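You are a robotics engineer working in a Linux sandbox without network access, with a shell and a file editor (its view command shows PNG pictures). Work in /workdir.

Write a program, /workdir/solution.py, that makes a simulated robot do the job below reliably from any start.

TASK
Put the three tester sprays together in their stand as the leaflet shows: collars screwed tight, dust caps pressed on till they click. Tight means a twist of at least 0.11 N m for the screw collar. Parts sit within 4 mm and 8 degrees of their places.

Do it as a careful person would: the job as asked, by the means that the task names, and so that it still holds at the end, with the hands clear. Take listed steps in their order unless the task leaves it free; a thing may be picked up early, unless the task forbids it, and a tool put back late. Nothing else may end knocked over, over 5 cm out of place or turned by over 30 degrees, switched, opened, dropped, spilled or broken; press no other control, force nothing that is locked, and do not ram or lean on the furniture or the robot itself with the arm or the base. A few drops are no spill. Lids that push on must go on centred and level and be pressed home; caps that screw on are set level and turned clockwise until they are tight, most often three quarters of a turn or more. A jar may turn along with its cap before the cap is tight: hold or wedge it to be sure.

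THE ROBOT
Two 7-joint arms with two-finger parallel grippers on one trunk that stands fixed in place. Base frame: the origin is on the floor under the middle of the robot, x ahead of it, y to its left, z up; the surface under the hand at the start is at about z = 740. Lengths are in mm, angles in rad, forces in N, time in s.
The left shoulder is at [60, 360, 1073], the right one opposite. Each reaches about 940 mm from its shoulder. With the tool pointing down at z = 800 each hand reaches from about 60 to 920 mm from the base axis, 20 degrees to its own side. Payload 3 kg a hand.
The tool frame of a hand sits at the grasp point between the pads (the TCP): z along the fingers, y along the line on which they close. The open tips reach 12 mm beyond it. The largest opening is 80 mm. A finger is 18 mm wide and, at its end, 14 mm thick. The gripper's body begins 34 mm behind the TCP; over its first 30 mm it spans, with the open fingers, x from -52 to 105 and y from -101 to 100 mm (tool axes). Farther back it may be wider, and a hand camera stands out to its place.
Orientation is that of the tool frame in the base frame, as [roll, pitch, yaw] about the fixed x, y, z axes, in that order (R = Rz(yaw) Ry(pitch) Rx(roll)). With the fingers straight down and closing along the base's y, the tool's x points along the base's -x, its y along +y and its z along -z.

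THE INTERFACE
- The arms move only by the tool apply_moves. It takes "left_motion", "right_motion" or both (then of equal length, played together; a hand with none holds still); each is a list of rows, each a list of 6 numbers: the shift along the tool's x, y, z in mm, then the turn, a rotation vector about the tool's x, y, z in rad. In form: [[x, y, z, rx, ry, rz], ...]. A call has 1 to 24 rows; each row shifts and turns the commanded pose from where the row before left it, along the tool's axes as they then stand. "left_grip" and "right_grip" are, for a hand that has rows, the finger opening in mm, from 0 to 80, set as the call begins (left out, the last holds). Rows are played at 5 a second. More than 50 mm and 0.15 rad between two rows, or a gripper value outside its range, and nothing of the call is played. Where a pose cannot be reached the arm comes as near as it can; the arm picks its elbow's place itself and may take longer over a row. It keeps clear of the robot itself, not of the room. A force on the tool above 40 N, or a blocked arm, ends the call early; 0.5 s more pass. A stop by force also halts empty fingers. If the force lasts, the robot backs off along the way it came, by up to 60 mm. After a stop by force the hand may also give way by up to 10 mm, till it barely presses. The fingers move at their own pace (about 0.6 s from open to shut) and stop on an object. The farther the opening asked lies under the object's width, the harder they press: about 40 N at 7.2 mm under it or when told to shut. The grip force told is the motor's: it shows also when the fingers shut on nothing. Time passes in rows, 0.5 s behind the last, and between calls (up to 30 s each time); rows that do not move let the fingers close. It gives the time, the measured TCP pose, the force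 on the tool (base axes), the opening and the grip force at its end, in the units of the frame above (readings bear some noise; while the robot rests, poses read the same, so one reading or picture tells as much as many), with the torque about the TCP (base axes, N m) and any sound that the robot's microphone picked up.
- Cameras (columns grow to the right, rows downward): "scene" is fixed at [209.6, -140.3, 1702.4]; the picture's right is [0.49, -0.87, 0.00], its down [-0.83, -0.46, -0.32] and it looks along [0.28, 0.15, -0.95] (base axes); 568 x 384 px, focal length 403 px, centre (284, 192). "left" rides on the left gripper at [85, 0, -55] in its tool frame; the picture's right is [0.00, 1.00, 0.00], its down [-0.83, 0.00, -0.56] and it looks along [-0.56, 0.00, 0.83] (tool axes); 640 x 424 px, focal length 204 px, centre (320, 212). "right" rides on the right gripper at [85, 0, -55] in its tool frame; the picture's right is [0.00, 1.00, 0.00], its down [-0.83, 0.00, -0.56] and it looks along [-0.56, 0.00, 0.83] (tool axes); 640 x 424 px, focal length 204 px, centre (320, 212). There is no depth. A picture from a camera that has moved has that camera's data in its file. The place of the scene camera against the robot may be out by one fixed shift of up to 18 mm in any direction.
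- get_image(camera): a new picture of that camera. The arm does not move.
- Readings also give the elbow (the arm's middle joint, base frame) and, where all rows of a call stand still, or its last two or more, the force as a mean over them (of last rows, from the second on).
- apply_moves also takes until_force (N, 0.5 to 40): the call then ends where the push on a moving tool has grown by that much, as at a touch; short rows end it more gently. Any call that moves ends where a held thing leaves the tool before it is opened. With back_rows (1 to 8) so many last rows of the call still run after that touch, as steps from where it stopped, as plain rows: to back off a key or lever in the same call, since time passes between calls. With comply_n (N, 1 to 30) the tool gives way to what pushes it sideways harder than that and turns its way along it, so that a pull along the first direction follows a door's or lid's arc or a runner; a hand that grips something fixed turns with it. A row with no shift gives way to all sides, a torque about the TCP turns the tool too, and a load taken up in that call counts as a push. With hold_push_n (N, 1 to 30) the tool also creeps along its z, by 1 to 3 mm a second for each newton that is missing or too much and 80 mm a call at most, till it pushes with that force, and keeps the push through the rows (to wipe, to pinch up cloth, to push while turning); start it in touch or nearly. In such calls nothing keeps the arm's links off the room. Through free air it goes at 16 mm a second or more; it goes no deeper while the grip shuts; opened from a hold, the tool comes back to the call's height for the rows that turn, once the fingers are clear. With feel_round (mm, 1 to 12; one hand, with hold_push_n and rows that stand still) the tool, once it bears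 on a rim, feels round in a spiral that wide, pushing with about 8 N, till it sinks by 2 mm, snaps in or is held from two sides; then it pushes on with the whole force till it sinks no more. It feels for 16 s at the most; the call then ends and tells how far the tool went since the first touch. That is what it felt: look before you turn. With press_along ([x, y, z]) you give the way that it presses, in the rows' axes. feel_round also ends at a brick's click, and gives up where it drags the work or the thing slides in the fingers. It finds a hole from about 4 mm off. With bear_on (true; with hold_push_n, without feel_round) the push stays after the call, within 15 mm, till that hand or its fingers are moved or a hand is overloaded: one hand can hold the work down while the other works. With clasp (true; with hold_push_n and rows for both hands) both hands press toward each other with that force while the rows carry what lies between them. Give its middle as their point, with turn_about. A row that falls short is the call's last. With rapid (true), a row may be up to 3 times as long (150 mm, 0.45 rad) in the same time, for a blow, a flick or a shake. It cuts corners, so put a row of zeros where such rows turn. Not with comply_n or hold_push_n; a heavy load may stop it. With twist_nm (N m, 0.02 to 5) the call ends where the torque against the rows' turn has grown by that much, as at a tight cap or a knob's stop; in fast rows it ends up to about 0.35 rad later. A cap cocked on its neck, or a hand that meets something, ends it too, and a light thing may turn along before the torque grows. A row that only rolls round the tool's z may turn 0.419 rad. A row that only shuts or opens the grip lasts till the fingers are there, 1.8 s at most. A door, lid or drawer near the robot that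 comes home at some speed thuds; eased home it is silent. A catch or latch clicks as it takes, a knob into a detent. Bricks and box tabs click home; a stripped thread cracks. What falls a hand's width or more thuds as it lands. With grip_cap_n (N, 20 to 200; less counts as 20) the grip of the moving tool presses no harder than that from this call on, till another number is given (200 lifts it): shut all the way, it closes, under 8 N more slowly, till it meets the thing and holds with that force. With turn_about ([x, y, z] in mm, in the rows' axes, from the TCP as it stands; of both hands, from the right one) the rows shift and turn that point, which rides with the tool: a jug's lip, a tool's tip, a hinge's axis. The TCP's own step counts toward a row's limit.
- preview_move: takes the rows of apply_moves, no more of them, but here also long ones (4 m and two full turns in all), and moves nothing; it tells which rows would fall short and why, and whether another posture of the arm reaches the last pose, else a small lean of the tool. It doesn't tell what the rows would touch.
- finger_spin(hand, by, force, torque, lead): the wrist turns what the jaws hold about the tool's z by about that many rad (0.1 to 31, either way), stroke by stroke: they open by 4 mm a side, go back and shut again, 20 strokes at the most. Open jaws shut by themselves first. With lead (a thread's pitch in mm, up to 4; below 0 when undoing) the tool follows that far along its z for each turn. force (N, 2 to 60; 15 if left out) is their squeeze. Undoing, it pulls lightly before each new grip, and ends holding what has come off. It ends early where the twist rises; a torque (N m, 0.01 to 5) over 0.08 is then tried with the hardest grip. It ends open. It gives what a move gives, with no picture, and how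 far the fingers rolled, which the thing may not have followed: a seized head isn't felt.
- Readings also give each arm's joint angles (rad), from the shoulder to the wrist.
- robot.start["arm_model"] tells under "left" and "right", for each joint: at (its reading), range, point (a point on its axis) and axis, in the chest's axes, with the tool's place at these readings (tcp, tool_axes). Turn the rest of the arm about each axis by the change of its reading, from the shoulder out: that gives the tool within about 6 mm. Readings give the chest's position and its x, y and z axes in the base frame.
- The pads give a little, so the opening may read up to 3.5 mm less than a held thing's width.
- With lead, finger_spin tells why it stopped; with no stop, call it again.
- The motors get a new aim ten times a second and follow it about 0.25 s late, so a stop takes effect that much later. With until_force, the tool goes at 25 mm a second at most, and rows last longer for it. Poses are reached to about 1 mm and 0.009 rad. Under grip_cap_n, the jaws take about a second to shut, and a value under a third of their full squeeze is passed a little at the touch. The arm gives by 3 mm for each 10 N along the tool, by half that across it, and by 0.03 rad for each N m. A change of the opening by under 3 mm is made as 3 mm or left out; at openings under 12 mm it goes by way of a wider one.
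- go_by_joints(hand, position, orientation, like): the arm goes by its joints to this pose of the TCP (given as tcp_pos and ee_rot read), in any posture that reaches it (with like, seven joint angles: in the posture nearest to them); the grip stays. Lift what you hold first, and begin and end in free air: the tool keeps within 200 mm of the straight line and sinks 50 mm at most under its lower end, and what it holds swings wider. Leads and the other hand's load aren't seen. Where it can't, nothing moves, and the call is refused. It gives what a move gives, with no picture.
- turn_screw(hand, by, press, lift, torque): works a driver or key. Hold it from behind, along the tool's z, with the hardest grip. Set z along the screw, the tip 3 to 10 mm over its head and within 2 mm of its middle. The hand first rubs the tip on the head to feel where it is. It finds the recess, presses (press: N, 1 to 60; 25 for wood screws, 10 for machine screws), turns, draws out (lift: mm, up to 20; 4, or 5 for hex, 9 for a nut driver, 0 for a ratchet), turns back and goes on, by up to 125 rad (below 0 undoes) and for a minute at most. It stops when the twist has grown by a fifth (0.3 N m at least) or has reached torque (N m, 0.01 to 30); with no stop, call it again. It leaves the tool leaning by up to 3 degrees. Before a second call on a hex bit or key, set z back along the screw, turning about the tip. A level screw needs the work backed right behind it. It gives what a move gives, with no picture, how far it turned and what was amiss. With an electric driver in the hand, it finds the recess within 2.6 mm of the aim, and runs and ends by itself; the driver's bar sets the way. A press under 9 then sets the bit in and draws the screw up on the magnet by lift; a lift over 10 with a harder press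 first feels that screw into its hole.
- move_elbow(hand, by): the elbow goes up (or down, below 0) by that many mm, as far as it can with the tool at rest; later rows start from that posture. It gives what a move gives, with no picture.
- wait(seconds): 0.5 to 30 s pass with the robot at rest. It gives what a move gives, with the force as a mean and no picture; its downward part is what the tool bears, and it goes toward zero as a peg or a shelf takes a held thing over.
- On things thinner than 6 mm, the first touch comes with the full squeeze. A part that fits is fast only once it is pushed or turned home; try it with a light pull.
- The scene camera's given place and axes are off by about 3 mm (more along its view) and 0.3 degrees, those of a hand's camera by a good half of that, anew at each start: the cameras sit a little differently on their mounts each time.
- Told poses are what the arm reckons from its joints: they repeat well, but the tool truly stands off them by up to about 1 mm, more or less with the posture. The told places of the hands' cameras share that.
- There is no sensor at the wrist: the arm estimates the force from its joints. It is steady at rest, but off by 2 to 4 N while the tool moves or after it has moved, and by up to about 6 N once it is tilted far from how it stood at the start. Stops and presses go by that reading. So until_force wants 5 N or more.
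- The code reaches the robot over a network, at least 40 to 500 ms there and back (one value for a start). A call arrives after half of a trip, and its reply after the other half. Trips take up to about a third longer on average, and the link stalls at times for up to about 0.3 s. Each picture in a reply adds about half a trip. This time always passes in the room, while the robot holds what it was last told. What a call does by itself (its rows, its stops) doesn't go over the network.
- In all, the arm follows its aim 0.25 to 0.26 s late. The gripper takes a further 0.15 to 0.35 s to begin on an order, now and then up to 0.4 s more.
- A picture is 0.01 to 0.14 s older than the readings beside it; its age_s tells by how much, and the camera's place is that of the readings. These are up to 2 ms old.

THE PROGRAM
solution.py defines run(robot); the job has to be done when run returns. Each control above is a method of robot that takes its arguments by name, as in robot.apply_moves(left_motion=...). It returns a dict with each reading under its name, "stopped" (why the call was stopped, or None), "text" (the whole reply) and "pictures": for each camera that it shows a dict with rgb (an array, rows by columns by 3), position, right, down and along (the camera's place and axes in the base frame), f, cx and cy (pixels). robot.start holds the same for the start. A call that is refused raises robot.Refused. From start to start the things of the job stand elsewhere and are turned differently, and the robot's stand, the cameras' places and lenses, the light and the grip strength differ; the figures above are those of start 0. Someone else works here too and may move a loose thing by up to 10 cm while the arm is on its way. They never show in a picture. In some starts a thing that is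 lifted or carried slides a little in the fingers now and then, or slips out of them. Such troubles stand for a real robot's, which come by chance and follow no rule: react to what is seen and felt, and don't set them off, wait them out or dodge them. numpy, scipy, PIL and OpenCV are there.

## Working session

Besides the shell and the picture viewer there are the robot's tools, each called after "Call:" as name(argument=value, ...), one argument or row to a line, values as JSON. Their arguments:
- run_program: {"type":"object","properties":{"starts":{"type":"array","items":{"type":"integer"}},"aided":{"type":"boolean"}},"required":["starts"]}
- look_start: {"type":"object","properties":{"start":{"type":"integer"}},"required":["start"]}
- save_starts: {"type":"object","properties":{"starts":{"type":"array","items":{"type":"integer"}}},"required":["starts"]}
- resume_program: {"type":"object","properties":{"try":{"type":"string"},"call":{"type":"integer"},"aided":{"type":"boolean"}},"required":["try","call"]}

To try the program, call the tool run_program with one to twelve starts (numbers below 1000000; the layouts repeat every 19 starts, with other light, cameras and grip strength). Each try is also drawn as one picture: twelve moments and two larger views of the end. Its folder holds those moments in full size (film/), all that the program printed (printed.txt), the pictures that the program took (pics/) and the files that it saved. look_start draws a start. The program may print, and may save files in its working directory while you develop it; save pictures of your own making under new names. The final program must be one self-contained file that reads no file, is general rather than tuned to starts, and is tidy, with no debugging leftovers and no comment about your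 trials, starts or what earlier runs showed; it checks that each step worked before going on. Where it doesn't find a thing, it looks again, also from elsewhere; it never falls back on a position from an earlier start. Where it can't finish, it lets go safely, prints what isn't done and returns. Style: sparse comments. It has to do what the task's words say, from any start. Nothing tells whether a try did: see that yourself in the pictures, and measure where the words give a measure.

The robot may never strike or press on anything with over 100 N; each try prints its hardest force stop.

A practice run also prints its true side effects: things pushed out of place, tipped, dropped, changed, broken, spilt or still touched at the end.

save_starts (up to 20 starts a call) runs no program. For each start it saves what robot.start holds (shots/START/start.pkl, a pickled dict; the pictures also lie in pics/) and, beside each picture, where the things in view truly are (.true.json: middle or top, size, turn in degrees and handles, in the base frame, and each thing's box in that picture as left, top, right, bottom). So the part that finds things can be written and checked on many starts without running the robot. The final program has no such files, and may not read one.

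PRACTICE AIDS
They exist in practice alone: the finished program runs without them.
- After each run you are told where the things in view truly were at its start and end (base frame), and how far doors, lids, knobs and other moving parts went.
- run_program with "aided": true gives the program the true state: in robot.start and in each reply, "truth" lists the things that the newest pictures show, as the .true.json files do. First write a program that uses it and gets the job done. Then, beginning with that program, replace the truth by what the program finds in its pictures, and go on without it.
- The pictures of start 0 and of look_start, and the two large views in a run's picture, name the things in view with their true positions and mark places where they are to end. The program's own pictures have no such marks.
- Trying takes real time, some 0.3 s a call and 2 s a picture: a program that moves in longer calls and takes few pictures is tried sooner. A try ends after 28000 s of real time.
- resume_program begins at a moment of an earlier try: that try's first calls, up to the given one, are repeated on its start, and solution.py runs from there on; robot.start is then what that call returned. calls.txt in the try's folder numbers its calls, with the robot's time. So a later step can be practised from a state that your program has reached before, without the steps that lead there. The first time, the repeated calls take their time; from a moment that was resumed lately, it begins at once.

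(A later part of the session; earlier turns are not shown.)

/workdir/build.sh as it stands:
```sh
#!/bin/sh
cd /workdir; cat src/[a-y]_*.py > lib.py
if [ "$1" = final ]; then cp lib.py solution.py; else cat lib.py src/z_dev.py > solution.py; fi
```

```bash
cd /workdir && cat src/f_job.py src/z_dev.py
```

```text
# ---------------------------------------------------------------- the job

HIGH = TABLE + 305
PITCH = 3.0 / (2 * math.pi)
WANTED = {**dict.fromkeys(COLOURS, 1), 'pump holder': 1, 'stand': 1, 'sign': 1, 'leaflet': 2, 'cap': 3, 'collar': 3}
SUPPORTS = {'pump': COLOURS, 'collar': COLOURS, 'cap': ('collar',)}


class Job:
    def __init__(self, robot):
        self.arms = [Arm(robot, 'right'), Arm(robot, 'left')]
        self.scene = Scene(self.arms)
        self.homes, self.goal, self.blocked = {}, None, None

    # -- getting about

    def held(self):
        return [t for arm in self.arms if arm.grasp for t in (arm.grasp.thing, *self.scene.riders(arm.grasp.thing))]

    def standing(self):
        held = self.held()
        return [thing for thing in self.scene.things if thing not in held]

    def route(self, arm, goal, grip=None):
        """Goes up, across at the lowest height that is clear, and down."""
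        cloud = self.scene.cloud(self.held())
        cloud = cloud[cloud[:, 2] > TABLE + 30]
        start, opening = arm.aim, max(arm.opening, grip or 0)

        def clear(pose):
            load = arm.grasp and arm.grasp.load_at(pose.pos, pose.axes)
            return gaps(arm, pose, opening, cloud).min() > 14 and \
                (not load or load.pos[2] > TABLE + 45 and load_gap(load, cloud) > 9)

        lowest = max(min(start.pos[2], goal.pos[2]), TABLE + 90) if self.scene.things else HIGH
        for height in np.arange(lowest, max(lowest, HIGH + 30) + 1, 12):
            over = [pose.at_height(max(height, pose.pos[2])) for pose in (start, goal)]
            if all(clear(pose) for pose in over[0].steps_to(over[1], 20, 0.2)):
                break
        arm.move(*over, goal, rest=2, grip=grip)

    def park(self, arm):
        if not arm.parked:
            self.route(arm, Pose((330, arm.sign * 580, 1080), arm.sign * 0.5))
            arm.parked = True

    def travel(self, arm, goal, grip=None):
        for other in self.arms:
            if other is not arm:
                self.park(other)
        arm.parked = False
        self.route(arm, goal, grip)

    def look_from(self, arm, pose, grip=None):
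        self.travel(arm, pose, grip)
        return arm.look()

    # -- looking

    def look_around(self, lookouts):
        views = []
        for arm in sorted(self.arms, key=lambda arm: arm.parked):
            taken = [self.look_from(arm, Pose((x, arm.sign * y, HIGH), arm.sign * yaw), None if arm.grasp else 80)
                     for x, y, yaw in lookouts]
            if not arm.mount.any() and not arm.grasp:
                mount = calibrate(taken)
                arm.mount = arm.mount if mount is None else mount
                for view in taken:
                    view.remount(arm.mount)
            views += taken
        return views

    def survey(self):
        """Finds everything; looks again from other places for what doesn't show."""
        views = []
        for lookouts in (((400, 170, 0), (660, 170, 0), (560, 0, -1.05)), ((640, 300, -0.9), (720, 60, 0), (480, 20, 0.7))):
            views += self.look_around(lookouts)
            missing = self.take_stock(views)
            if not missing:
                self.scene.clutter = find_clutter(views, self.standing())
                return
        raise Trouble('not found: ' + ', '.join(missing))

    def take_stock(self, views):
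        scene, missing = self.scene, []
        for kind, count in WANTED.items():
            lost = [thing for thing in self.standing() if thing.kind == kind and kind != 'leaflet'
                    and not thing.seated and not self.measure(thing, views)]
            count -= len(scene.all(kind)) - len(lost)
            if count:
                known = [thing for thing in self.standing() if thing not in lost and thing.base not in lost]
                found = search(kind, count, views, known, ((650, 1100), (-300, 800)) if kind == 'leaflet' else BENCH)
                missing += [kind] * (count - len(found)) * (kind != 'leaflet')
                for old, new in itertools.zip_longest(lost, found):
                    if old and new:
                        self.shift(old, new)
                    elif new:
                        self.add(new)
        return missing

    def add(self, thing):
        scene = self.scene
        scene.things.append(thing)
        if thing.kind == 'pump holder':
            thing.axes = spin(wrap(thing.yaw + math.pi / 2, math.pi) - math.pi / 2)
            for place in RACK:
                scene.things.append(Thing('pump', thing.world(place), thing.yaw))
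                scene.things[-1].base = thing
        if thing.kind == 'sign':
            thing.base = Thing('sign holder', thing.pos - 10 * UP, thing.yaw)
            scene.things.append(thing.base)
            self.homes['sign holder'] = thing.base.copy()

    def shift(self, thing, to):
        """Notes that the thing, with all that rides on it, stands elsewhere."""
        if thing.kind in ('pump holder', 'sign'):
            to = to.copy(yaw=thing.yaw + wrap(to.yaw - thing.yaw, math.pi))
        if thing.kind == 'sign' and thing.base and not thing.seated:
            self.scene.relocate(thing.base, to.copy(to.pos - 10 * UP))
        self.scene.relocate(thing, to)

    def locate(self, thing, views, moves):
        """The thing as the pictures show it near its known place, or None."""
        trial = thing.copy()
        matched, share = fit(trial, views, [other for other in self.standing() if other is not thing], moves)
        if matched < 20 or share < 0.4 or norm(trial.pos - thing.pos) > 14:
            return None
        return trial.copy([*trial.pos[:2], thing.pos[2]], trial.yaw)

    def measure(self, thing, views):
        """Refines where the thing stands; tells whether the pictures show it there."""
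        seen = self.locate(thing, views, moves_of(thing.kind) + shifts(0.3 * UP))
        if seen:
            self.shift(thing, seen)
        return bool(seen)

    def sight(self, thing, views):
        if not self.measure(thing, views):
            raise Trouble(f'the {thing.kind} is not where it was')

    def review(self, view):
        """Checks that the loose things near the hand still stand where they were seen."""
        things = self.standing()
        for thing in things:
            if not thing.base and norm(thing.pos - view.hand.pos) < 330:
                shown, share = view.presence(thing, things)
                if shown > 30 and share < 0.25:
                    raise Trouble(f'the {thing.kind} has moved')

    def check_grasp(self, arm, view):
        """Sees how the load sits in the fingers, in which it may have slid."""
        grasp, load, (x, y, z) = arm.grasp, view.load, view.hand.axes.T
        part = PARTS[load.kind]
        if abs(arm.opening - part.width(grasp.twist)) > 4:
            raise Trouble(f'the {load.kind} has left the hand')
        swing = 0.015 if part.height > 50 or load.kind == 'sign' else 0.003
        moves = shifts(0.6 * x, 1.5 * z) + turns(swing * y)
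        matched, share = fit(load, [view], [], moves, about=load.local(view.hand.pos))
        if matched > 30 and share > 0.4:
            arm.grasp = Grasp(grasp.thing, view.hand.pos, view.hand.axes, load)
            if abs(arm.grasp.pitch - grasp.pitch) < 0.035:
                arm.grasp.pitch = grasp.pitch
        view.carry(arm.grasp.load_at(view.hand.pos, view.hand.axes))

    # -- handling

    def hover(self, arm, pose, least):
        """The pose raised by least, and by up to 45 mm more as far as the arm reaches."""
        raised = [pose.shifted((least + more) * UP) for more in (45, 30, 15)]
        return next((high for high in raised if arm.reaches(high, 15)), raised[-1])

    def pick(self, plan):
        arm, thing, part = plan.arm, plan.thing, PARTS[plan.thing.kind]
        twist = plan.pick.yaw - thing.yaw
        clearance = part.height - part.grasp + 21

        def pose():
            yaw = plan.pick.yaw + (wrap(thing.yaw + twist - plan.pick.yaw) if part.symmetry == math.pi else 0)
            return grasp_pose(thing.kind, thing.pos, yaw, plan.pick.pitch)

        views = [self.look_from(arm, self.hover(arm, pose(), clearance), open_width(thing.kind, twist))]
        self.sight(thing, views)
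        self.review(views[0])
        arm.move(pose().shifted(clearance * UP), stride=20, rest=2)
        views.append(arm.look())
        self.sight(thing, views)
        arm.trim(pose().shifted(clearance * UP), within=1.3)
        if arm.lower(arm.pos[2] - pose().pos[2], 8):
            raise Trouble(f'the hand touched something on its way down to the {thing.kind}')
        arm.set_grip(0)
        if abs(arm.opening - part.width(twist)) > 4:
            raise Trouble(f'the fingers missed the {thing.kind}')
        arm.grasp = Grasp(thing, arm.pos, arm.axes)
        arm.grasp.foot[1] = 0
        if part.symmetry == math.pi:
            arm.grasp.twist = wrap(twist)
        self.goal, thing.base = plan.goal, None
        arm.move(arm.aim.shifted((part.stroke if thing.kind == 'pump' else 30) * UP), stride=20)

    def sight_goal(self, goal, views):
        """Where the load's foot is to go, by what it is to stand on."""
        if not goal.seated:
            return goal
        stand = self.scene.one('stand')
        self.sight(stand, views)
        goal = self.scene.seat(goal.kind, goal.index)
        for under in self.scene.stack(goal.pos):
            if under.kind in SUPPORTS.get(goal.kind, ()):
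                if goal.kind == 'collar':
                    seen = self.locate(under, views, shifts((0.2, 0, 0), (0, 0.2, 0), 0.3 * UP) + turns(0.02 * UP))
                    under = seen or under
                else:
                    self.sight(under, views)
                goal.pos[:2] = under.pos[:2]
        return goal

    def place(self, arm):
        """Brings what the arm holds to its goal and sets it down."""
        thing, goal = arm.grasp.thing, self.goal
        part = PARTS[thing.kind]
        goal = self.scene.seat(thing.kind, goal.index) if goal.seated else goal
        yaw = self.scene.plan_place(arm, goal)
        if yaw is None:
            raise Trouble(f'there is no room to set the {thing.kind} down')
        twist, stroke = yaw - goal.yaw, part.stroke if goal.seated else 12
        lead = goal.axes @ [0, -25, 0] * (thing.kind == 'sign')

        def pose(offset):
            return arm.grasp.pose_for(goal.pos + offset, yaw + wrap(goal.yaw + twist - yaw))

        views = [self.look_from(arm, self.hover(arm, pose(lead), stroke))]
        self.check_grasp(arm, views[0])
        goal = self.sight_goal(goal, views)
        self.review(views[0])
        arm.move(pose(lead + stroke * UP), stride=20, rest=2)
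        views.append(arm.look())
        self.check_grasp(arm, views[1])
        goal = self.sight_goal(goal, views)
        self.sink(arm, pose(0), stroke)
        if thing.kind == 'collar' and goal.seated:
            self.screw(arm)
        self.let_go(arm, goal.pos[2] - 6 * thing.fast)
        thing.base = goal.base
        for under in self.scene.stack(goal.pos) if thing.kind == 'pump' else ():
            under.solids = [solid for solid in under.solids if solid.tone != 'mouth']
        self.sight(thing, [arm.look()])

    def sink(self, arm, seated, rise):
        """Lowers the load home. Where it stops on a rim, lifts it and tries the likeliest other spot."""
        foot, part = arm.grasp.foot, PARTS[arm.grasp.thing.kind]
        offsets = np.c_[spots(*[np.linspace(-3.5, 3.5, 29) * part.slack] * 2), np.zeros(29 ** 2)]
        fresh = np.exp(-0.5 * ((offsets @ spin(seated.yaw) / part.slack / [1.4, 1, 1]) ** 2).sum(1))
        belief, rim = fresh, None
        for _ in range(14):
            arm.trim(seated.shifted(offsets[belief.argmax()] + rise * UP), foot, within=max(0.4, part.slack / 3))
            touched = arm.lower(rise + part.play + 3, 6, gentle=part.play + 11)
            at = arm.pos + arm.axes @ foot - seated.pos - seated.axes @ foot
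            if touched and abs(at[2]) < part.play:
                return
            if not touched or at[2] < 0:
                break
            if rim is None or abs(at[2] - rim) > 3:
                belief, rim = fresh, at[2]
            belief = belief * (1 - 0.97 * np.exp(-(np.linalg.norm((offsets - at)[:, :2], axis=1) / part.slack) ** 4))
            rise = at[2] + 3
            arm.move(arm.aim.shifted(3.5 * UP))
        raise Trouble(f'the {arm.grasp.thing.kind} did not reach its place')

    def let_go(self, arm, height):
        grasp, thing = arm.grasp, arm.grasp.thing
        part, load = PARTS[thing.kind], grasp.load_at(arm.pos, arm.axes)
        self.scene.relocate(thing, thing.copy([*load.pos[:2], height], load.yaw))
        arm.grasp = None
        arm.set_grip(free_width(thing.kind, grasp.twist))
        arm.move(arm.aim.shifted((part.height - part.grasp + 34) * UP), stride=20, rest=2)

    def screw(self, arm):
        """Turns the held collar clockwise, stroke by stroke, until it is tight."""
        grasp, turned = arm.grasp, 0.0
        start = arm.pose
        axis = grasp.load_at(start.pos, start.axes).pos + 0.8 * UP
        low, high = self.scene.free_turn(arm, start.shifted(-6 * UP), 44)
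        while turned < 19:
            yaw, poses, total = arm.aim.yaw, [], turned
            while yaw > low:
                step = min(0.14 if total < 11.2 else 0.05, yaw - low)
                yaw, total = yaw - step, total + step
                poses.append(grasp.pose_for(axis - PITCH * total * UP, yaw))
            before = arm.aim.yaw
            stopped = arm.follow(poses, twist_nm=0.3)
            arm.move(rest=2)
            turned += before - arm.pose.yaw
            wound = arm.torque
            arm.set_grip(44)
            if stopped and abs(wound - arm.torque) > 0.2:
                arm.set_grip(0)
                arm.move(Pose(arm.aim.pos + 0.5 * UP, arm.aim.yaw + 0.11), rest=1)
                grasp.thing.fast = True
                return
            arm.roll(high)
            arm.trim(grasp.pose_for(axis - PITCH * turned * UP, high), grasp.foot, within=0.8)
            arm.set_grip(0)
        raise Trouble('the collar does not get tight')

    def press(self, arm, cap):
        """Presses the cap on with the shut fingertips until it clicks."""
        above = Pose(cap.pos + 52 * UP, arm.aim.yaw)
        arm.set_grip(0)
        arm.move(above, stride=15, rest=1)
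        for force in (18, 28):
            arm.lower(22, force, gentle=18)
            cap.fast = 'snap' in arm.heard or 'click' in arm.heard
            arm.move(above, stride=10)
            if cap.fast:
                return
        raise Trouble('the cap did not click')

    def carry(self, plan):
        self.pick(plan)
        self.place(plan.arm)
        if plan.thing.kind == 'cap' and plan.goal.seated:
            self.press(plan.arm, plan.thing)

    def push_sign(self):
        push = self.scene.plan_push(self.homes['sign holder'])
        if not push:
            return False
        arm, start, end = push
        sign = self.scene.one('sign')
        views = [self.look_from(arm, start.shifted(70 * UP), 60)]
        self.sight(sign, views)
        if arm.lower(70, 8, gentle=20):
            raise Trouble('the hand touched something behind the sign')
        arm.follow(start.steps_to(end, 3, 0.04), until_force=10)
        arm.move(arm.aim.shifted(spin(end.yaw) @ [4, 0, 0]), rest=1)
        arm.move(arm.aim.shifted(70 * UP), stride=20, rest=2)
        self.shift(sign, sign.copy(sign.pos + end.pos - start.pos + spin(start.yaw) @ [6, 0, 0], sign.yaw + end.yaw - start.yaw))
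        self.sight(sign, [arm.look()])
        return True

    # -- what comes next

    def free(self, thing):
        """Moves the thing to an easy place, or first the pump holder out of its way; tells whether it could."""
        scene = self.scene
        plan = scene.plan_aside(thing)
        if (not plan or plan.cost > 1.5 * EASY) and 'pump holder' not in self.homes:
            room = scene.plan_room(thing)
            if room:
                self.homes['pump holder'], self.blocked = room.thing.copy(), thing
                plan = room
        if plan:
            self.carry(plan)
        return bool(plan)

    def next_parts(self):
        """The parts that the leaflet calls for now, each with its seat."""
        scene = self.scene
        bottles = sorted(scene.loose(*COLOURS), key=lambda bottle: -bottle.pos[0])
        if bottles:
            return [(bottle, scene.seat(bottle.kind, COLOURS.index(bottle.kind))) for bottle in bottles[:1]]
        for kind in ('pump', 'collar', 'cap'):
            seats = [scene.seat(kind, index) for index in range(3)]
            seats = [seat for seat in seats if not any(t.kind == kind for t in scene.stack(seat.pos))]
            if seats:
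                return [(thing, seats[0]) for thing in scene.loose(kind)]
        return [(sign, scene.seat('sign', 0)) for sign in scene.loose('sign')]

    def step(self):
        """Does the next thing; tells whether there was any left."""
        scene = self.scene
        for arm in self.arms:
            if arm.grasp:
                self.place(arm)
                return True
        if self.blocked:
            thing, self.blocked = self.blocked, None
            return self.free(thing) or True
        if 'pump holder' in self.homes:
            plan = scene.plan(scene.one('pump holder'), self.homes['pump holder'])
            if plan:
                self.carry(plan)
                del self.homes['pump holder']
                return True
        if scene.loose(*COLOURS):
            if any(scene.awkward(thing) and self.free(thing) for thing in scene.loose('collar', 'cap')):
                return True
        parts = self.next_parts()
        if not parts:
            return False
        plans = [plan for plan in (scene.plan(thing, seat) for thing, seat in parts) if plan]
        plan = min(plans, key=lambda plan: plan.cost, default=None)
        if not plan or plan.cost > 1.5 * EASY:
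            thing = plan.thing if plan else parts[0][0]
            if self.push_sign() if thing.kind == 'sign' else thing.kind != 'pump' and self.free(thing):
                return True
        if not plan:
            raise Trouble(f'no way to take the {parts[0][0].kind} to its place')
        self.carry(plan)
        return True

    def run(self):
        self.survey()
        while self.step():
            pass
        for arm in self.arms:
            self.park(arm)


def run(robot):
    Job(robot).run()


# ======== DEV ========
import time as _time, pickle as _pickle, traceback as _tb
_LOG=open('log.txt','w'); _S={'n':0,'t':0.0,'truth':None,'job':None,'t0':_time.time()}
def log(*a):
    f=lambda x: str(np.round(x,1).tolist()).replace(',','') if isinstance(x,np.ndarray) else f'{x:.2f}' if isinstance(x,float) else str(x)
    _LOG.write(f"#{_S['n']} {_S['t']:.0f}s "+' '.join(map(f,a))+'\n'); _LOG.flush()
_KIND={'tester stand':'stand','mist pump':'pump','tester sign':'sign','screw collar':'collar','dust cap':'cap','pump holder':'pump holder'}
def _true(thing):
    best=None
    for t in _S['truth'] or []:
        k=_KIND.get(t['name']) or ('spray bottle' in t['name'] and t['name'].split()[0])
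        if k==thing.kind:
            mid=thing.world([0,0,t['size'][2]/2]); d=np.array(t['centre'])-mid
            if best is None or norm(d)<norm(best[0]): best=(d,t)
    if not best: return ''
    return f"TRUE{np.round(best[0],1).tolist()} dyaw {math.degrees(wrap(math.radians(best[1]['yaw'])-thing.yaw,math.pi)):.1f} tilt {best[1].get('tilt')}".replace(',','')
class _Robot:
    def __init__(s,r): s.r=r; s.start=r.start; s.Refused=r.Refused
    def __getattr__(s,name):
        def call(**k):
            r=getattr(s.r,name)(**k); _S['n']+=1; _S['t']=r.get('time',_S['t'])
            if name=='get_image': _S['truth']=r.get('truth')
            else:
                h='left' if 'left_motion' in k or k.get('hand')=='left' else 'right'
                o={a:b for a,b in k.items() if 'motion' not in a}
                ex=[l for l in r['text'].split('\n') if not l.startswith(('time','left','chest','right','truth','stops so'))]
                o={a.replace(h+'_',''):b for a,b in o.items()}; ex=[l.replace('the force on the tool changed by as much as was asked','TOUCH').split('; the commanded pose now lies')[0] for l in ex]
                if o or ex: log('   ',h[0],len(k.get(h+'_motion',[])),o,np.array(r[h+'_tcp_pos']),'yaw %.3f'%r[h+'_ee_rot'][2],'F',np.array(r[h+'_contact_force']),'Mz',r[h+'_moment'][2],'op',r[h+'_opening'],' | '.join(ex)[:230])
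            return r
        return call
_look=Arm.look
def look(self):
    v=_look(self); v.n=_S['n']; j=_S['job']
    _pickle.dump(dict(pic=dict(position=v.told_eye,right=v.told_axes[:,0],down=v.told_axes[:,1],along=v.told_axes[:,2],f=v.focal,cx=v.centre[0],cy=v.centre[1]),side=self.side,pos=self.pos,axes=self.axes,opening=self.opening,mount=self.mount,load=v.load and (v.load.kind,v.load.pos,v.load.axes),things=[(t.kind,t.pos,t.axes) for t in j.standing()],truth=_S['truth']),open(f'look{v.n:03d}.pkl','wb'))
    return v
Arm.look=look
_fit=fit
def fit(*a,**k):
    r=_fit(*a,**k); _S['fit']=r; return r
_locate=Job.locate
def locate(self,thing,views,*a,**k):
    r=_locate(self,thing,views,*a,**k); t=r or thing
    log('  locate',thing.kind,len(views),bool(r),'n',_S['fit'][0],'sh',_S['fit'][1],'d',(t.pos-thing.pos)[:2],'%.1f'%math.degrees(wrap(t.yaw-thing.yaw)),'at',t.pos,_true(t)); return r
Job.locate=locate
_pres=View.presence
def presence(self,thing,others):
    r=_pres(self,thing,others)
    if r[0]>30 and r[1]<0.55: log('  presence',thing.kind,thing.pos,r[0],float(r[1]))
    return r
View.presence=presence
_cg=Job.check_grasp
def check_grasp(self,arm,view):
    g=arm.grasp; before=_true(view.load); ld=view.load; _cg(self,arm,view); s=Grasp(ld,view.hand.pos,view.hand.axes)
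    log('  inhand',g.thing.kind,'n',_S['fit'][0],'sh',_S['fit'][1],'dfoot',s.foot-g.foot,'dpitch %.1f'%math.degrees(s.pitch-g.pitch),'before',before[:22],'after',_true(view.load))
Job.check_grasp=check_grasp
def _trace(name,desc=lambda *a:''):
    f=getattr(Job,name)
    def g(self,*a,**k):
        log(name.upper(),desc(*a),'real %.0f'%(_time.time()-_S['t0']))
        try: return f(self,*a,**k)
        except Trouble as t: log('TROUBLE in',name,t); raise
    setattr(Job,name,g)
_trace('survey'); _trace('place',lambda a:a.grasp.thing.kind); _trace('screw'); _trace('sink'); _trace('press'); _trace('push_sign')
_trace('pick',lambda p:f"{p.thing.kind} {p.arm.side} cost {p.cost:.0f} at {p.thing.pos.round()} yaw {math.degrees(p.pick.yaw):.0f} pitch {math.degrees(p.pick.pitch):.0f} to {p.goal.pos.round()} {'seat' if p.goal.seated else 'spot'}")
def run(robot):
    job=_S['job']=Job(_Robot(robot))
    try: job.run()
    except Exception: log(_tb.format_exc()); print(_tb.format_exc().splitlines()[-1][:200])
    log('END real %.0f'%(_time.time()-_S['t0']))
```

```bash
cd /workdir && ./build.sh && python3 -c "import solution" ; rm -f log.txt; nproc
```

```text
2
```

Call:
run_program(
  starts=[0,1,2,3],
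  aided=true,
)

```text
start 0: the program ran to its end; ended at 854 s after 557 calls; force stops 0; side effects: ts collar0 is still touched; picture: runs/019_start0/film.png
truly, at the start (base frame, mm): tester stand middle [631.0, 16.0, 758.0], turned 87.0 degrees; purple spray bottle middle [341.0, -138.0, 799.0], turned 78.0 degrees; mist pump middle [553.0, 233.0, 823.0], turned -91.0 degrees; green spray bottle middle [376.0, -37.0, 799.0], turned -89.0 degrees; mist pump middle [601.0, 232.0, 823.0], turned -91.0 degrees; orange spray bottle middle [466.0, -211.0, 799.0], turned 98.0 degrees; mist pump middle [649.0, 231.0, 823.0], turned -91.0 degrees; tester sign middle [446.0, 23.0, 767.0], turned -96.0 degrees; screw collar middle [373.0, 122.0, 752.0], turned -48.0 degrees; dust cap middle [506.0, -23.0, 756.0], turned 160.0 degrees; screw collar middle [364.0, 218.0, 752.0], turned 85.0 degrees; dust cap middle [531.0, -133.0, 756.0], turned 21.0 degrees; screw collar middle [471.0, -107.0, 752.0], turned -121.0 degrees; dust cap middle [510.0, 79.0, 756.0], turned 140.0 degrees; pump holder middle [601.0, 232.0, 801.0], turned -91.0 degrees; cistern blocks carton middle [549.0, 315.0, 749.0], turned -90.0 degrees
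truly, at the end (base frame, mm): tester stand middle [631.0, 16.0, 758.0], turned 87.0 degrees; purple spray bottle middle [615.0, -61.0, 809.0], turned 82.0 degrees; mist pump middle [615.0, -61.0, 829.0], turned 97.0 degrees; green spray bottle middle [619.0, 17.0, 809.0], turned -93.0 degrees; mist pump middle [623.0, 95.0, 829.0], turned 88.0 degrees; orange spray bottle middle [624.0, 95.0, 809.0], turned 87.0 degrees; mist pump middle [618.0, 17.0, 829.0], turned 87.0 degrees; tester sign middle [446.0, 23.0, 767.0], turned -96.0 degrees; screw collar middle [615.0, -61.0, 869.0], turned -62.0 degrees; dust cap middle [506.0, -23.0, 756.0], turned 160.0 degrees; screw collar middle [364.0, 218.0, 752.0], turned 85.0 degrees; dust cap middle [531.0, -133.0, 756.0], turned 21.0 degrees; screw collar middle [471.0, -107.0, 752.0], turned -121.0 degrees; sign holder middle [446.0, 23.0, 749.0], turned -6.0 degrees; tester spray leaflet middle [840.0, 43.0, 873.0], turned -84.0 degrees; pump holder middle [601.0, 232.0, 801.0], turned -91.0 degrees
truly, parts that move: green mailer front wall turns from 90 (shut) to 0 (open) degrees: 0 at the start, 0 to 0 on the way, 0 at the end; green mailer right front ear turns from 90 (shut) to 0 (open) degrees: -0 at the start, -0 to -0 on the way, -0 at the end
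<run_path>.Trouble: the collar does not get tight

start 1: the program ran to its end; ended at 255 s after 170 calls; force stops 0; side effects: ts pump2 is still touched; picture: runs/019_start1/film.png
truly, at the start (base frame, mm): tester stand middle [717.0, -26.0, 758.0], turned -94.0 degrees; purple spray bottle middle [836.0, -94.0, 799.0], turned -75.0 degrees; mist pump middle [682.0, 160.0, 823.0], turned -100.0 degrees; green spray bottle middle [571.0, -198.0, 799.0], turned 100.0 degrees; mist pump middle [729.0, 152.0, 823.0], turned -100.0 degrees; orange spray bottle middle [540.0, -20.0, 799.0], turned -94.0 degrees; mist pump middle [777.0, 143.0, 823.0], turned -100.0 degrees; tester sign middle [606.0, -22.0, 767.0], turned -100.0 degrees; screw collar middle [482.0, -61.0, 752.0], turned -28.0 degrees; dust cap middle [512.0, -178.0, 756.0], turned 93.0 degrees; screw collar middle [638.0, -207.0, 752.0], turned 179.0 degrees; dust cap middle [753.0, -273.0, 756.0], turned -93.0 degrees; screw collar middle [494.0, 198.0, 752.0], turned -16.0 degrees; dust cap middle [517.0, 100.0, 756.0], turned 98.0 degrees; pump holder middle [729.0, 152.0, 801.0], turned -100.0 degrees; laundry bar carton middle [559.0, 265.0, 749.0], turned -90.0 degrees
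truly, at the end (base frame, mm): tester stand middle [717.0, -26.0, 758.0], turned -94.0 degrees; purple spray bottle middle [734.0, 51.0, 809.0], turned -94.0 degrees; mist pump middle [733.0, 50.0, 829.0], turned -93.0 degrees; green spray bottle middle [729.0, -27.0, 809.0], turned 86.0 degrees; mist pump middle [730.0, -28.0, 829.0], turned -92.0 degrees; orange spray bottle middle [719.0, -104.0, 811.0], turned -94.0 degrees; mist pump middle [734.0, -109.0, 847.0], turned -98.0 degrees; tester sign middle [606.0, -22.0, 767.0], turned -100.0 degrees; screw collar middle [482.0, -61.0, 752.0], turned -28.0 degrees; dust cap middle [512.0, -178.0, 756.0], turned 93.0 degrees; screw collar middle [638.0, -207.0, 752.0], turned 179.0 degrees; dust cap middle [753.0, -273.0, 756.0], turned -93.0 degrees; dust cap middle [517.0, 100.0, 756.0], turned 98.0 degrees; sign holder middle [606.0, -22.0, 749.0], turned -10.0 degrees; pump holder middle [729.0, 152.0, 801.0], turned -100.0 degrees; tester spray leaflet middle [1002.0, -8.0, 873.0], turned -89.0 degrees
truly, parts that move: green mailer front wall turns from 90 (shut) to 0 (open) degrees: 0 at the start, 0 to 0 on the way, 0 at the end; green mailer left front ear turns from 90 (shut) to 0 (open) degrees: -0 at the start, -0 to -0 on the way, -0 at the end; green mailer left outer wall turns from 90 (shut) to 0 (open) degrees: -0 at the start, -0 to -0 on the way, -0 at the end; green mailer right inner wall turns from 90 (shut) to 0 (open) degrees: 0 at the start, 0 to 0 on the way, 0 at the end; green mailer right front ear turns from 90 (shut) to 0 (open) degrees: -0 at the start, -0 to -0 on the way, -0 at the end
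<run_path>.Trouble: the pump did not reach its place

start 2: the program ran to its end; ended at 222 s after 117 calls; force stops 0; side effects: none; picture: runs/019_start2/film.png
truly, at the start (base frame, mm): tester stand middle [655.0, -72.0, 758.0], turned -92.0 degrees; purple spray bottle middle [731.0, -237.0, 799.0], turned -109.0 degrees; mist pump middle [672.0, 103.0, 823.0], turned -91.0 degrees; green spray bottle middle [758.0, 23.0, 799.0], turned 175.0 degrees; mist pump middle [720.0, 102.0, 823.0], turned -91.0 degrees; orange spray bottle middle [440.0, -182.0, 799.0], turned -79.0 degrees; mist pump middle [768.0, 101.0, 823.0], turned -91.0 degrees; tester sign middle [522.0, -18.0, 767.0], turned -92.0 degrees; screw collar middle [584.0, 174.0, 752.0], turned -54.0 degrees; dust cap middle [546.0, -240.0, 756.0], turned 117.0 degrees; screw collar middle [460.0, 53.0, 752.0], turned -29.0 degrees; dust cap middle [769.0, -154.0, 756.0], turned -42.0 degrees; screw collar middle [767.0, 174.0, 752.0], turned 116.0 degrees; dust cap middle [482.0, -255.0, 756.0], turned -153.0 degrees; laundry bar carton middle [509.0, 265.0, 749.0], turned -90.0 degrees; cistern blocks carton middle [649.0, 265.0, 749.0], turned -90.0 degrees
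truly, at the end (base frame, mm): tester stand middle [655.0, -72.0, 758.0], turned -92.0 degrees; purple spray bottle middle [671.0, 5.0, 809.0], turned -92.0 degrees; mist pump middle [672.0, 103.0, 823.0], turned -91.0 degrees; green spray bottle middle [668.0, -73.0, 809.0], turned 87.0 degrees; mist pump middle [728.0, -54.0, 748.0], turned -176.0 degrees; orange spray bottle middle [666.0, -151.0, 809.0], turned -93.0 degrees; mist pump middle [768.0, 101.0, 823.0], turned -91.0 degrees; tester sign middle [522.0, -18.0, 767.0], turned -92.0 degrees; dust cap middle [546.0, -240.0, 756.0], turned 117.0 degrees; screw collar middle [460.0, 53.0, 752.0], turned -29.0 degrees; dust cap middle [482.0, -255.0, 756.0], turned -153.0 degrees; pump holder middle [720.0, 102.0, 801.0], turned -91.0 degrees; sign holder middle [522.0, -18.0, 749.0], turned -2.0 degrees; tester spray leaflet middle [946.0, -89.0, 873.0], turned -80.0 degrees; cistern blocks carton middle [649.0, 265.0, 749.0], turned -90.0 degrees; laundry bar carton middle [509.0, 265.0, 749.0], turned -90.0 degrees
truly, parts that move: green mailer front wall turns from 90 (shut) to 0 (open) degrees: 0 at the start, 0 to 0 on the way, 0 at the end; green mailer left front ear turns from 90 (shut) to 0 (open) degrees: -0 at the start, -0 to -0 on the way, -0 at the end; green mailer right front ear turns from 90 (shut) to 0 (open) degrees: -0 at the start, -0 to -0 on the way, -0 at the end
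<run_path>.Trouble: the pump is not where it was

start 3: the program ran to its end; ended at 197 s after 133 calls; force stops 0; side effects: ts pump0 is still touched; picture: runs/019_start3/film.png
truly, at the start (base frame, mm): tester stand middle [702.0, 2.0, 758.0], turned -93.0 degrees; purple spray bottle middle [655.0, -160.0, 799.0], turned 27.0 degrees; mist pump middle [695.0, 193.0, 823.0], turned -75.0 degrees; green spray bottle middle [765.0, -160.0, 799.0], turned 164.0 degrees; mist pump middle [742.0, 205.0, 823.0], turned -75.0 degrees; orange spray bottle middle [804.0, 30.0, 799.0], turned -99.0 degrees; mist pump middle [788.0, 217.0, 823.0], turned -75.0 degrees; tester sign middle [571.0, -36.0, 767.0], turned -112.0 degrees; screw collar middle [507.0, 224.0, 752.0], turned 91.0 degrees; dust cap middle [496.0, -175.0, 756.0], turned -49.0 degrees; screw collar middle [473.0, -84.0, 752.0], turned 171.0 degrees; dust cap middle [554.0, 208.0, 756.0], turned 14.0 degrees; screw collar middle [574.0, 121.0, 752.0], turned -92.0 degrees; dust cap middle [588.0, -217.0, 756.0], turned 80.0 degrees; pump holder middle [742.0, 205.0, 801.0], turned -75.0 degrees; laundry bar carton middle [559.0, 315.0, 749.0], turned -90.0 degrees
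truly, at the end (base frame, mm): tester stand middle [702.0, 2.0, 758.0], turned -93.0 degrees; purple spray bottle middle [720.0, 80.0, 809.0], turned 86.0 degrees; mist pump middle [713.0, -2.0, 925.0], turned -93.0 degrees; green spray bottle middle [711.0, 1.0, 810.0], turned -93.0 degrees; mist pump middle [721.0, 79.0, 829.0], turned -93.0 degrees; orange spray bottle middle [711.0, -76.0, 809.0], turned -93.0 degrees; mist pump middle [788.0, 217.0, 823.0], turned -75.0 degrees; tester sign middle [571.0, -36.0, 767.0], turned -112.0 degrees; dust cap middle [496.0, -175.0, 756.0], turned -49.0 degrees; screw collar middle [473.0, -84.0, 752.0], turned 171.0 degrees; dust cap middle [588.0, -217.0, 756.0], turned 80.0 degrees; sign holder middle [571.0, -36.0, 749.0], turned -22.0 degrees; pump holder middle [742.0, 205.0, 801.0], turned -75.0 degrees; tester spray leaflet middle [998.0, -33.0, 873.0], turned -105.0 degrees; cistern blocks carton middle [699.0, 315.0, 749.0], turned -90.0 degrees; laundry bar carton middle [559.0, 315.0, 749.0], turned -90.0 degrees
truly, parts that move: green mailer front wall turns from 90 (shut) to 0 (open) degrees: 0 at the start, 0 to 0 on the way, 0 at the end; green mailer right front ear turns from 90 (shut) to 0 (open) degrees: -0 at the start, -0 to -0 on the way, -0 at the end; green mailer left front ear turns from 90 (shut) to 0 (open) degrees: -0 at the start, -0 to -0 on the way, -0 at the end
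<run_path>.Trouble: the pump did not reach its place
```

```bash
cd /workdir; tail -n 32 runs/019_start1/log.txt | cut -c1-220; echo ======; tail -n 22 runs/019_start2/log.txt | cut -c1-220
```

```text
#162 244s     l 16 {'until_force': 6} [719.2 -102.0 981.5] yaw 2.714 F [-0.9 -0.2 1.5] Mz -0.05 op 13.20 stopped in row 2 (left hand): TOUCH
#165 250s     l 16 {'until_force': 6} [733.4 -107.9 903.1] yaw 2.723 F [-0.3 -1.1 -0.8] Mz 0.21 op 13.20 stopped in row 10 (left hand): TOUCH
#169 254s     l 9 {'until_force': 6} [726.5 -104.6 902.3] yaw 2.724 F [1.9 0.5 1.9] Mz -0.04 op 13.20 stopped in row 4 (left hand): TOUCH
#170 255s TROUBLE in sink the pump did not reach its place
#170 255s TROUBLE in place the pump did not reach its place
#170 255s Traceback (most recent call last):
  File "solution.py", line 1454, in run
    try: job.run()
         ~~~~~~~^^
  File "solution.py", line 1378, in run
    while self.step():
          ~~~~~~~~~^^
  File "solution.py", line 1373, in step
    self.carry(plan)
    ~~~~~~~~~~^^^^^^
  File "solution.py", line 1294, in carry
    self.place(plan.arm)
    ~~~~~~~~~~^^^^^^^^^^
  File "solution.py", line 1447, in g
    try: return f(self,*a,**k)
                ~^^^^^^^^^^^^^
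  File "solution.py", line 1213, in place
    self.sink(arm, pose(0), stroke)
    ~~~~~~~~~^^^^^^^^^^^^^^^^^^^^^^
  File "solution.py", line 1447, in g
    try: return f(self,*a,**k)
                ~^^^^^^^^^^^^^
  File "solution.py", line 1241, in sink
    raise Trouble(f'the {arm.grasp.thing.kind} did not reach its place')
<run_path>.Trouble: the pump did not reach its place

#170 255s END real 487
======
    try: job.run()
         ~~~~~~~^^
  File "solution.py", line 1378, in run
    while self.step():
          ~~~~~~~~~^^
  File "solution.py", line 1373, in step
    self.carry(plan)
    ~~~~~~~~~~^^^^^^
  File "solution.py", line 1294, in carry
    self.place(plan.arm)
    ~~~~~~~~~~^^^^^^^^^^
  File "solution.py", line 1447, in g
    try: return f(self,*a,**k)
                ~^^^^^^^^^^^^^
  File "solution.py", line 1220, in place
    self.sight(thing, [arm.look()])
    ~~~~~~~~~~^^^^^^^^^^^^^^^^^^^^^
  File "solution.py", line 1113, in sight
    raise Trouble(f'the {thing.kind} is not where it was')
<run_path>.Trouble: the pump is not where it was

#117 221s END real 389
```

```bash
cd /workdir && grep -n "SCREW" -B22 -A40 runs/019_start0/log.txt | cut -c1-200 | head -90
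```

```text
100-#108 204s   inhand pump n 105 sh 0.58 dfoot [1.3 -0.0 0.2] dpitch 0.4 before TRUE[-1.4 -0.1 -0.6] d after TRUE[-2.8 -0.0 -0.4] dyaw 0.8 tilt 0
101-#108 204s   locate stand 2 True n 1542 sh 0.83 d [0.0 -0.1] 0.1 at [632.9 16.3 740.0] TRUE[-1.9 -0.3 0.0] dyaw 0.0 tilt 0
102-#108 204s   locate orange 2 True n 181 sh 0.80 d [0.6 0.1] 0.1 at [625.7 95.0 750.0] TRUE[-1.7 0.0 0.0] dyaw 0.2 tilt 0
103-#108 204s SINK  real 340
104-#111 214s     l 16 {'until_force': 6} [623.0 94.6 888.0] yaw -0.058 F [1.4 0.7 -0.7] Mz -0.02 op 13.20 stopped in row 15 (left hand): TOUCH
105-#112 215s     l 1 {'grip': 23.0} [623.0 94.5 888.0] yaw -0.058 F [1.4 0.7 -0.6] Mz -0.01 op 23.20 
106-#114 217s   locate pump 1 True n 80 sh 0.98 d [-0.7 0.3] 0.0 at [624.7 94.8 760.0] TRUE[-1.7 0.2 0.0] dyaw 1.0 tilt 0
107-#114 217s PICK collar left cost 0 at [373. 122. 740.] yaw -40 pitch 0 to [616. -61. 863.] seat real 362
108-#115 223s     l 20 {'grip': 53.0} [373.5 123.1 829.3] yaw 2.442 F [0.9 -0.2 1.4] Mz 0.12 op 53.20 
109-#116 223s   locate collar 1 True n 86 sh 0.93 d [-0.1 1.1] 0.0 at [372.7 123.0 740.0] TRUE[0.3 -1.0 0.0] dyaw -48.0 tilt 0
110-#118 225s   locate collar 2 True n 183 sh 0.86 d [0.1 -0.2] 0.0 at [372.7 122.8 740.0] TRUE[0.3 -0.8 0.0] dyaw -48.0 tilt 0
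111-#119 227s     l 7 {'until_force': 8} [372.9 124.0 754.2] yaw 2.442 F [2.3 -0.2 0.1] Mz 0.06 op 53.20 
112-#120 229s     l 1 {'grip': 0.0} [372.9 124.0 754.4] yaw 2.442 F [2.3 -0.2 0.1] Mz 0.06 op 30.20 
113-#121 231s PLACE collar real 381
114-#123 234s   inhand collar n 96 sh 0.96 dfoot [-0.6 -0.0 -0.2] dpitch -0.0 before TRUE[0.7 0.1 0.3] dyaw after TRUE[0.2 0.4 0.1] dyaw -46.7 tilt 0
115-#123 234s   locate stand 1 True n 441 sh 0.63 d [-2.1 0.6] -0.1 at [630.8 16.8 740.0] TRUE[0.2 -0.8 0.0] dyaw 0.1 tilt 0
116-#123 234s   locate purple 1 True n 42 sh 0.59 d [0.0 -0.5] 0.2 at [613.9 -61.8 750.0] TRUE[0.1 -0.2 0.0] dyaw 0.6 tilt 0
117-#125 236s   inhand collar n 95 sh 0.95 dfoot [0.0 0.0 0.0] dpitch -0.0 before TRUE[0.1 -0.3 -0.6] dy after TRUE[0.1 -0.3 -0.6] dyaw -46.7 tilt 0
118-#125 236s   locate stand 2 True n 804 sh 0.56 d [0.0 -0.1] 0.0 at [630.8 16.8 740.0] TRUE[0.2 -0.8 0.0] dyaw 0.1 tilt 0
119-#125 236s   locate purple 2 True n 84 sh 0.54 d [-0.0 -0.2] 0.9 at [613.8 -61.5 750.0] TRUE[0.2 -0.5 0.0] dyaw -0.1 tilt 0
120-#125 236s SINK  real 395
121-#128 244s     l 14 {'until_force': 6} [614.0 -61.0 877.3] yaw 2.566 F [0.0 -1.7 0.2] Mz 0.02 op 30.30 stopped in row 14 (left hand): TOUCH
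122:#128 244s SCREW  real 408
123-#129 249s     l 24 {'twist_nm': 0.3} [616.2 -62.7 875.6] yaw -0.792 F [1.2 -1.0 -0.8] Mz 0.01 op 30.20 
124-#130 250s     l 1 {'twist_nm': 0.3} [615.8 -63.0 875.5] yaw -0.838 F [0.3 0.3 -0.8] Mz 0.04 op 30.20 
125-#132 253s     l 1 {'grip': 44.0} [615.9 -62.9 875.6] yaw -0.838 F [0.3 0.2 -0.5] Mz 0.03 op 44.20 
126-#135 259s     l 1 {'grip': 0.0} [614.7 -62.8 876.2] yaw -2.021 F [0.1 0.1 0.1] Mz -0.03 op 30.60 
127-#136 266s     l 24 {'twist_nm': 0.3} [615.8 -61.3 874.5] yaw 0.897 F [-1.1 0.8 3.5] Mz 0.09 op 30.60 
128-#137 270s     l 13 {'twist_nm': 0.3} [615.7 -63.1 873.6] yaw -0.839 F [-0.3 1.0 3.9] Mz 0.02 op 30.50 
129-#139 272s     l 1 {'grip': 44.0} [615.5 -63.1 872.5] yaw -0.841 F [-0.7 0.3 0.7] Mz 0.02 op 43.50 
130-#143 280s     l 1 {'grip': 0.0} [614.6 -62.7 873.9] yaw -2.012 F [-0.1 1.4 0.9] Mz -0.01 op 30.80 
131-#144 286s     l 24 {'twist_nm': 0.3} [615.2 -60.1 872.4] yaw 1.267 F [-0.7 -0.5 0.4] Mz 0.16 op 30.80 
132-#145 292s     l 24 {'twist_nm': 0.3} [616.6 -61.8 871.7] yaw 0.070 F [1.3 0.9 -0.1] Mz -0.06 op 30.80 
133-#146 294s     l 19 {'twist_nm': 0.3} [616.6 -62.2 871.6] yaw -0.086 F [0.2 0.5 -0.8] Mz 0.26 op 30.80 stopped in row 4 (left hand): the torque grew by the amount asked; the commanded pose is now t
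134-#148 296s     l 1 {'grip': 44.0} [616.5 -61.8 872.0] yaw -0.082 F [-0.1 -0.4 -0.4] Mz 0.17 op 43.80 
135-#151 301s     l 1 {'grip': 0.0} [614.9 -62.8 872.4] yaw -2.018 F [0.5 -1.1 -0.4] Mz -0.22 op 30.60 
136-#152 303s     l 24 {'twist_nm': 0.3} [614.6 -61.8 872.2] yaw -2.061 F [0.4 -0.3 0.9] Mz -0.04 op 30.40 stopped in row 3 (left hand): the torque grew by the amount asked; the commanded pose is now 
137-#154 305s     l 1 {'grip': 44.0} [614.5 -61.9 872.3] yaw -2.061 F [0.4 -0.3 0.9] Mz -0.04 op 44.40 
138-#157 309s     l 1 {'grip': 0.0} [614.2 -63.3 872.4] yaw -2.016 F [0.4 0.9 0.2] Mz 0.09 op 30.60 
139-#158 312s     l 24 {'twist_nm': 0.3} [613.8 -62.1 872.4] yaw -2.393 F [0.3 0.4 0.8] Mz 0.09 op 29.70 stopped in row 9 (left hand): the torque grew by the amount asked; the commanded pose is now th
140-#160 315s     l 1 {'grip': 44.0} [613.8 -62.2 872.4] yaw -2.393 F [0.5 0.6 0.8] Mz -0.07 op 43.70 
141-#163 319s     l 1 {'grip': 0.0} [614.4 -62.9 871.3] yaw -2.019 F [-0.1 0.6 0.4] Mz 0.04 op 30.80 
142-#164 320s     l 24 {'twist_nm': 0.3} [614.0 -63.0 871.2] yaw -2.049 F [-0.8 0.2 0.5] Mz 0.05 op 30.80 stopped in row 3 (left hand): the torque grew by the amount asked; the commanded pose is now t
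143-#166 323s     l 1 {'grip': 44.0} [614.1 -62.9 871.2] yaw -2.047 F [-0.2 0.0 0.6] Mz 0.03 op 43.80 
144-#168 326s     l 1 {'grip': 0.0} [614.2 -62.8 871.3] yaw -2.016 F [1.6 0.6 0.4] Mz -0.04 op 30.90 
145-#169 327s     l 24 {'twist_nm': 0.3} [614.2 -62.8 871.3] yaw -2.054 F [1.5 -0.8 0.5] Mz -0.21 op 30.90 stopped in row 3 (left hand): the torque grew by the amount asked; the commanded pose is now 
146-#171 329s     l 1 {'grip': 44.0} [614.2 -62.8 871.4] yaw -2.054 F [1.5 -1.1 0.5] Mz -0.21 op 43.90 
147-#173 332s     l 1 {'grip': 0.0} [614.2 -62.8 871.3] yaw -2.021 F [0.9 -0.7 0.0] Mz 0.01 op 30.90 
148-#174 334s     l 24 {'twist_nm': 0.3} [614.0 -62.9 871.3] yaw -2.063 F [0.8 0.0 -0.6] Mz 0.00 op 30.90 stopped in row 3 (left hand): the torque grew by the amount asked; the commanded pose is now t
149-#176 336s     l 1 {'grip': 44.0} [614.1 -62.9 871.3] yaw -2.063 F [0.9 -0.2 -0.7] Mz -0.03 op 43.90 
150-#178 339s     l 1 {'grip': 0.0} [614.0 -62.8 871.4] yaw -2.014 F [0.6 0.5 0.3] Mz 0.01 op 30.90 
151-#179 340s     l 24 {'twist_nm': 0.3} [614.1 -62.8 871.4] yaw -2.038 F [0.3 -0.9 0.6] Mz 0.12 op 30.90 stopped in row 2 (left hand): the torque grew by the amount asked; the commanded pose is now t
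152-#181 343s     l 1 {'grip': 44.0} [614.1 -62.8 871.4] yaw -2.038 F [0.4 -0.8 0.7] Mz 0.12 op 43.90 
153-#183 346s     l 1 {'grip': 0.0} [614.1 -62.8 871.3] yaw -2.021 F [1.0 -0.4 0.3] Mz 0.16 op 30.90 
154-#184 347s     l 24 {'twist_nm': 0.3} [614.1 -62.4 871.3] yaw -2.065 F [0.2 0.7 0.2] Mz 0.15 op 30.90 stopped in row 3 (left hand): the torque grew by the amount asked; the commanded pose is now th
155-#186 350s     l 1 {'grip': 44.0} [614.1 -62.5 871.4] yaw -2.065 F [0.2 0.8 0.3] Mz 0.14 op 43.80 
156-#188 352s     l 1 {'grip': 0.0} [614.0 -62.7 871.4] yaw -2.017 F [2.3 0.0 0.8] Mz -0.10 op 30.90 
157-#189 354s     l 24 {'twist_nm': 0.3} [614.2 -62.4 871.4] yaw -2.063 F [1.3 -1.0 0.1] Mz -0.08 op 30.90 stopped in row 3 (left hand): the torque grew by the amount asked; the commanded pose is now 
158-#191 356s     l 1 {'grip': 44.0} [614.2 -62.4 871.4] yaw -2.063 F [1.2 -1.1 0.1] Mz -0.08 op 43.90 
159-#193 359s     l 1 {'grip': 0.0} [614.2 -62.5 871.4] yaw -2.014 F [1.1 -0.2 0.0] Mz -0.10 op 30.90 
160-#194 360s     l 24 {'twist_nm': 0.3} [614.2 -62.4 871.4] yaw -2.040 F [1.8 0.0 0.0] Mz -0.07 op 30.90 stopped in row 3 (left hand): the torque grew by the amount asked; the commanded pose is now t
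161-#196 363s     l 1 {'grip': 44.0} [614.2 -62.4 871.4] yaw -2.040 F [1.9 -0.3 0.0] Mz -0.06 op 43.90 
162-#198 366s     l 1 {'grip': 0.0} [614.2 -62.4 871.4] yaw -2.023 F [0.4 0.0 -0.9] Mz -0.09 op 30.90 
```

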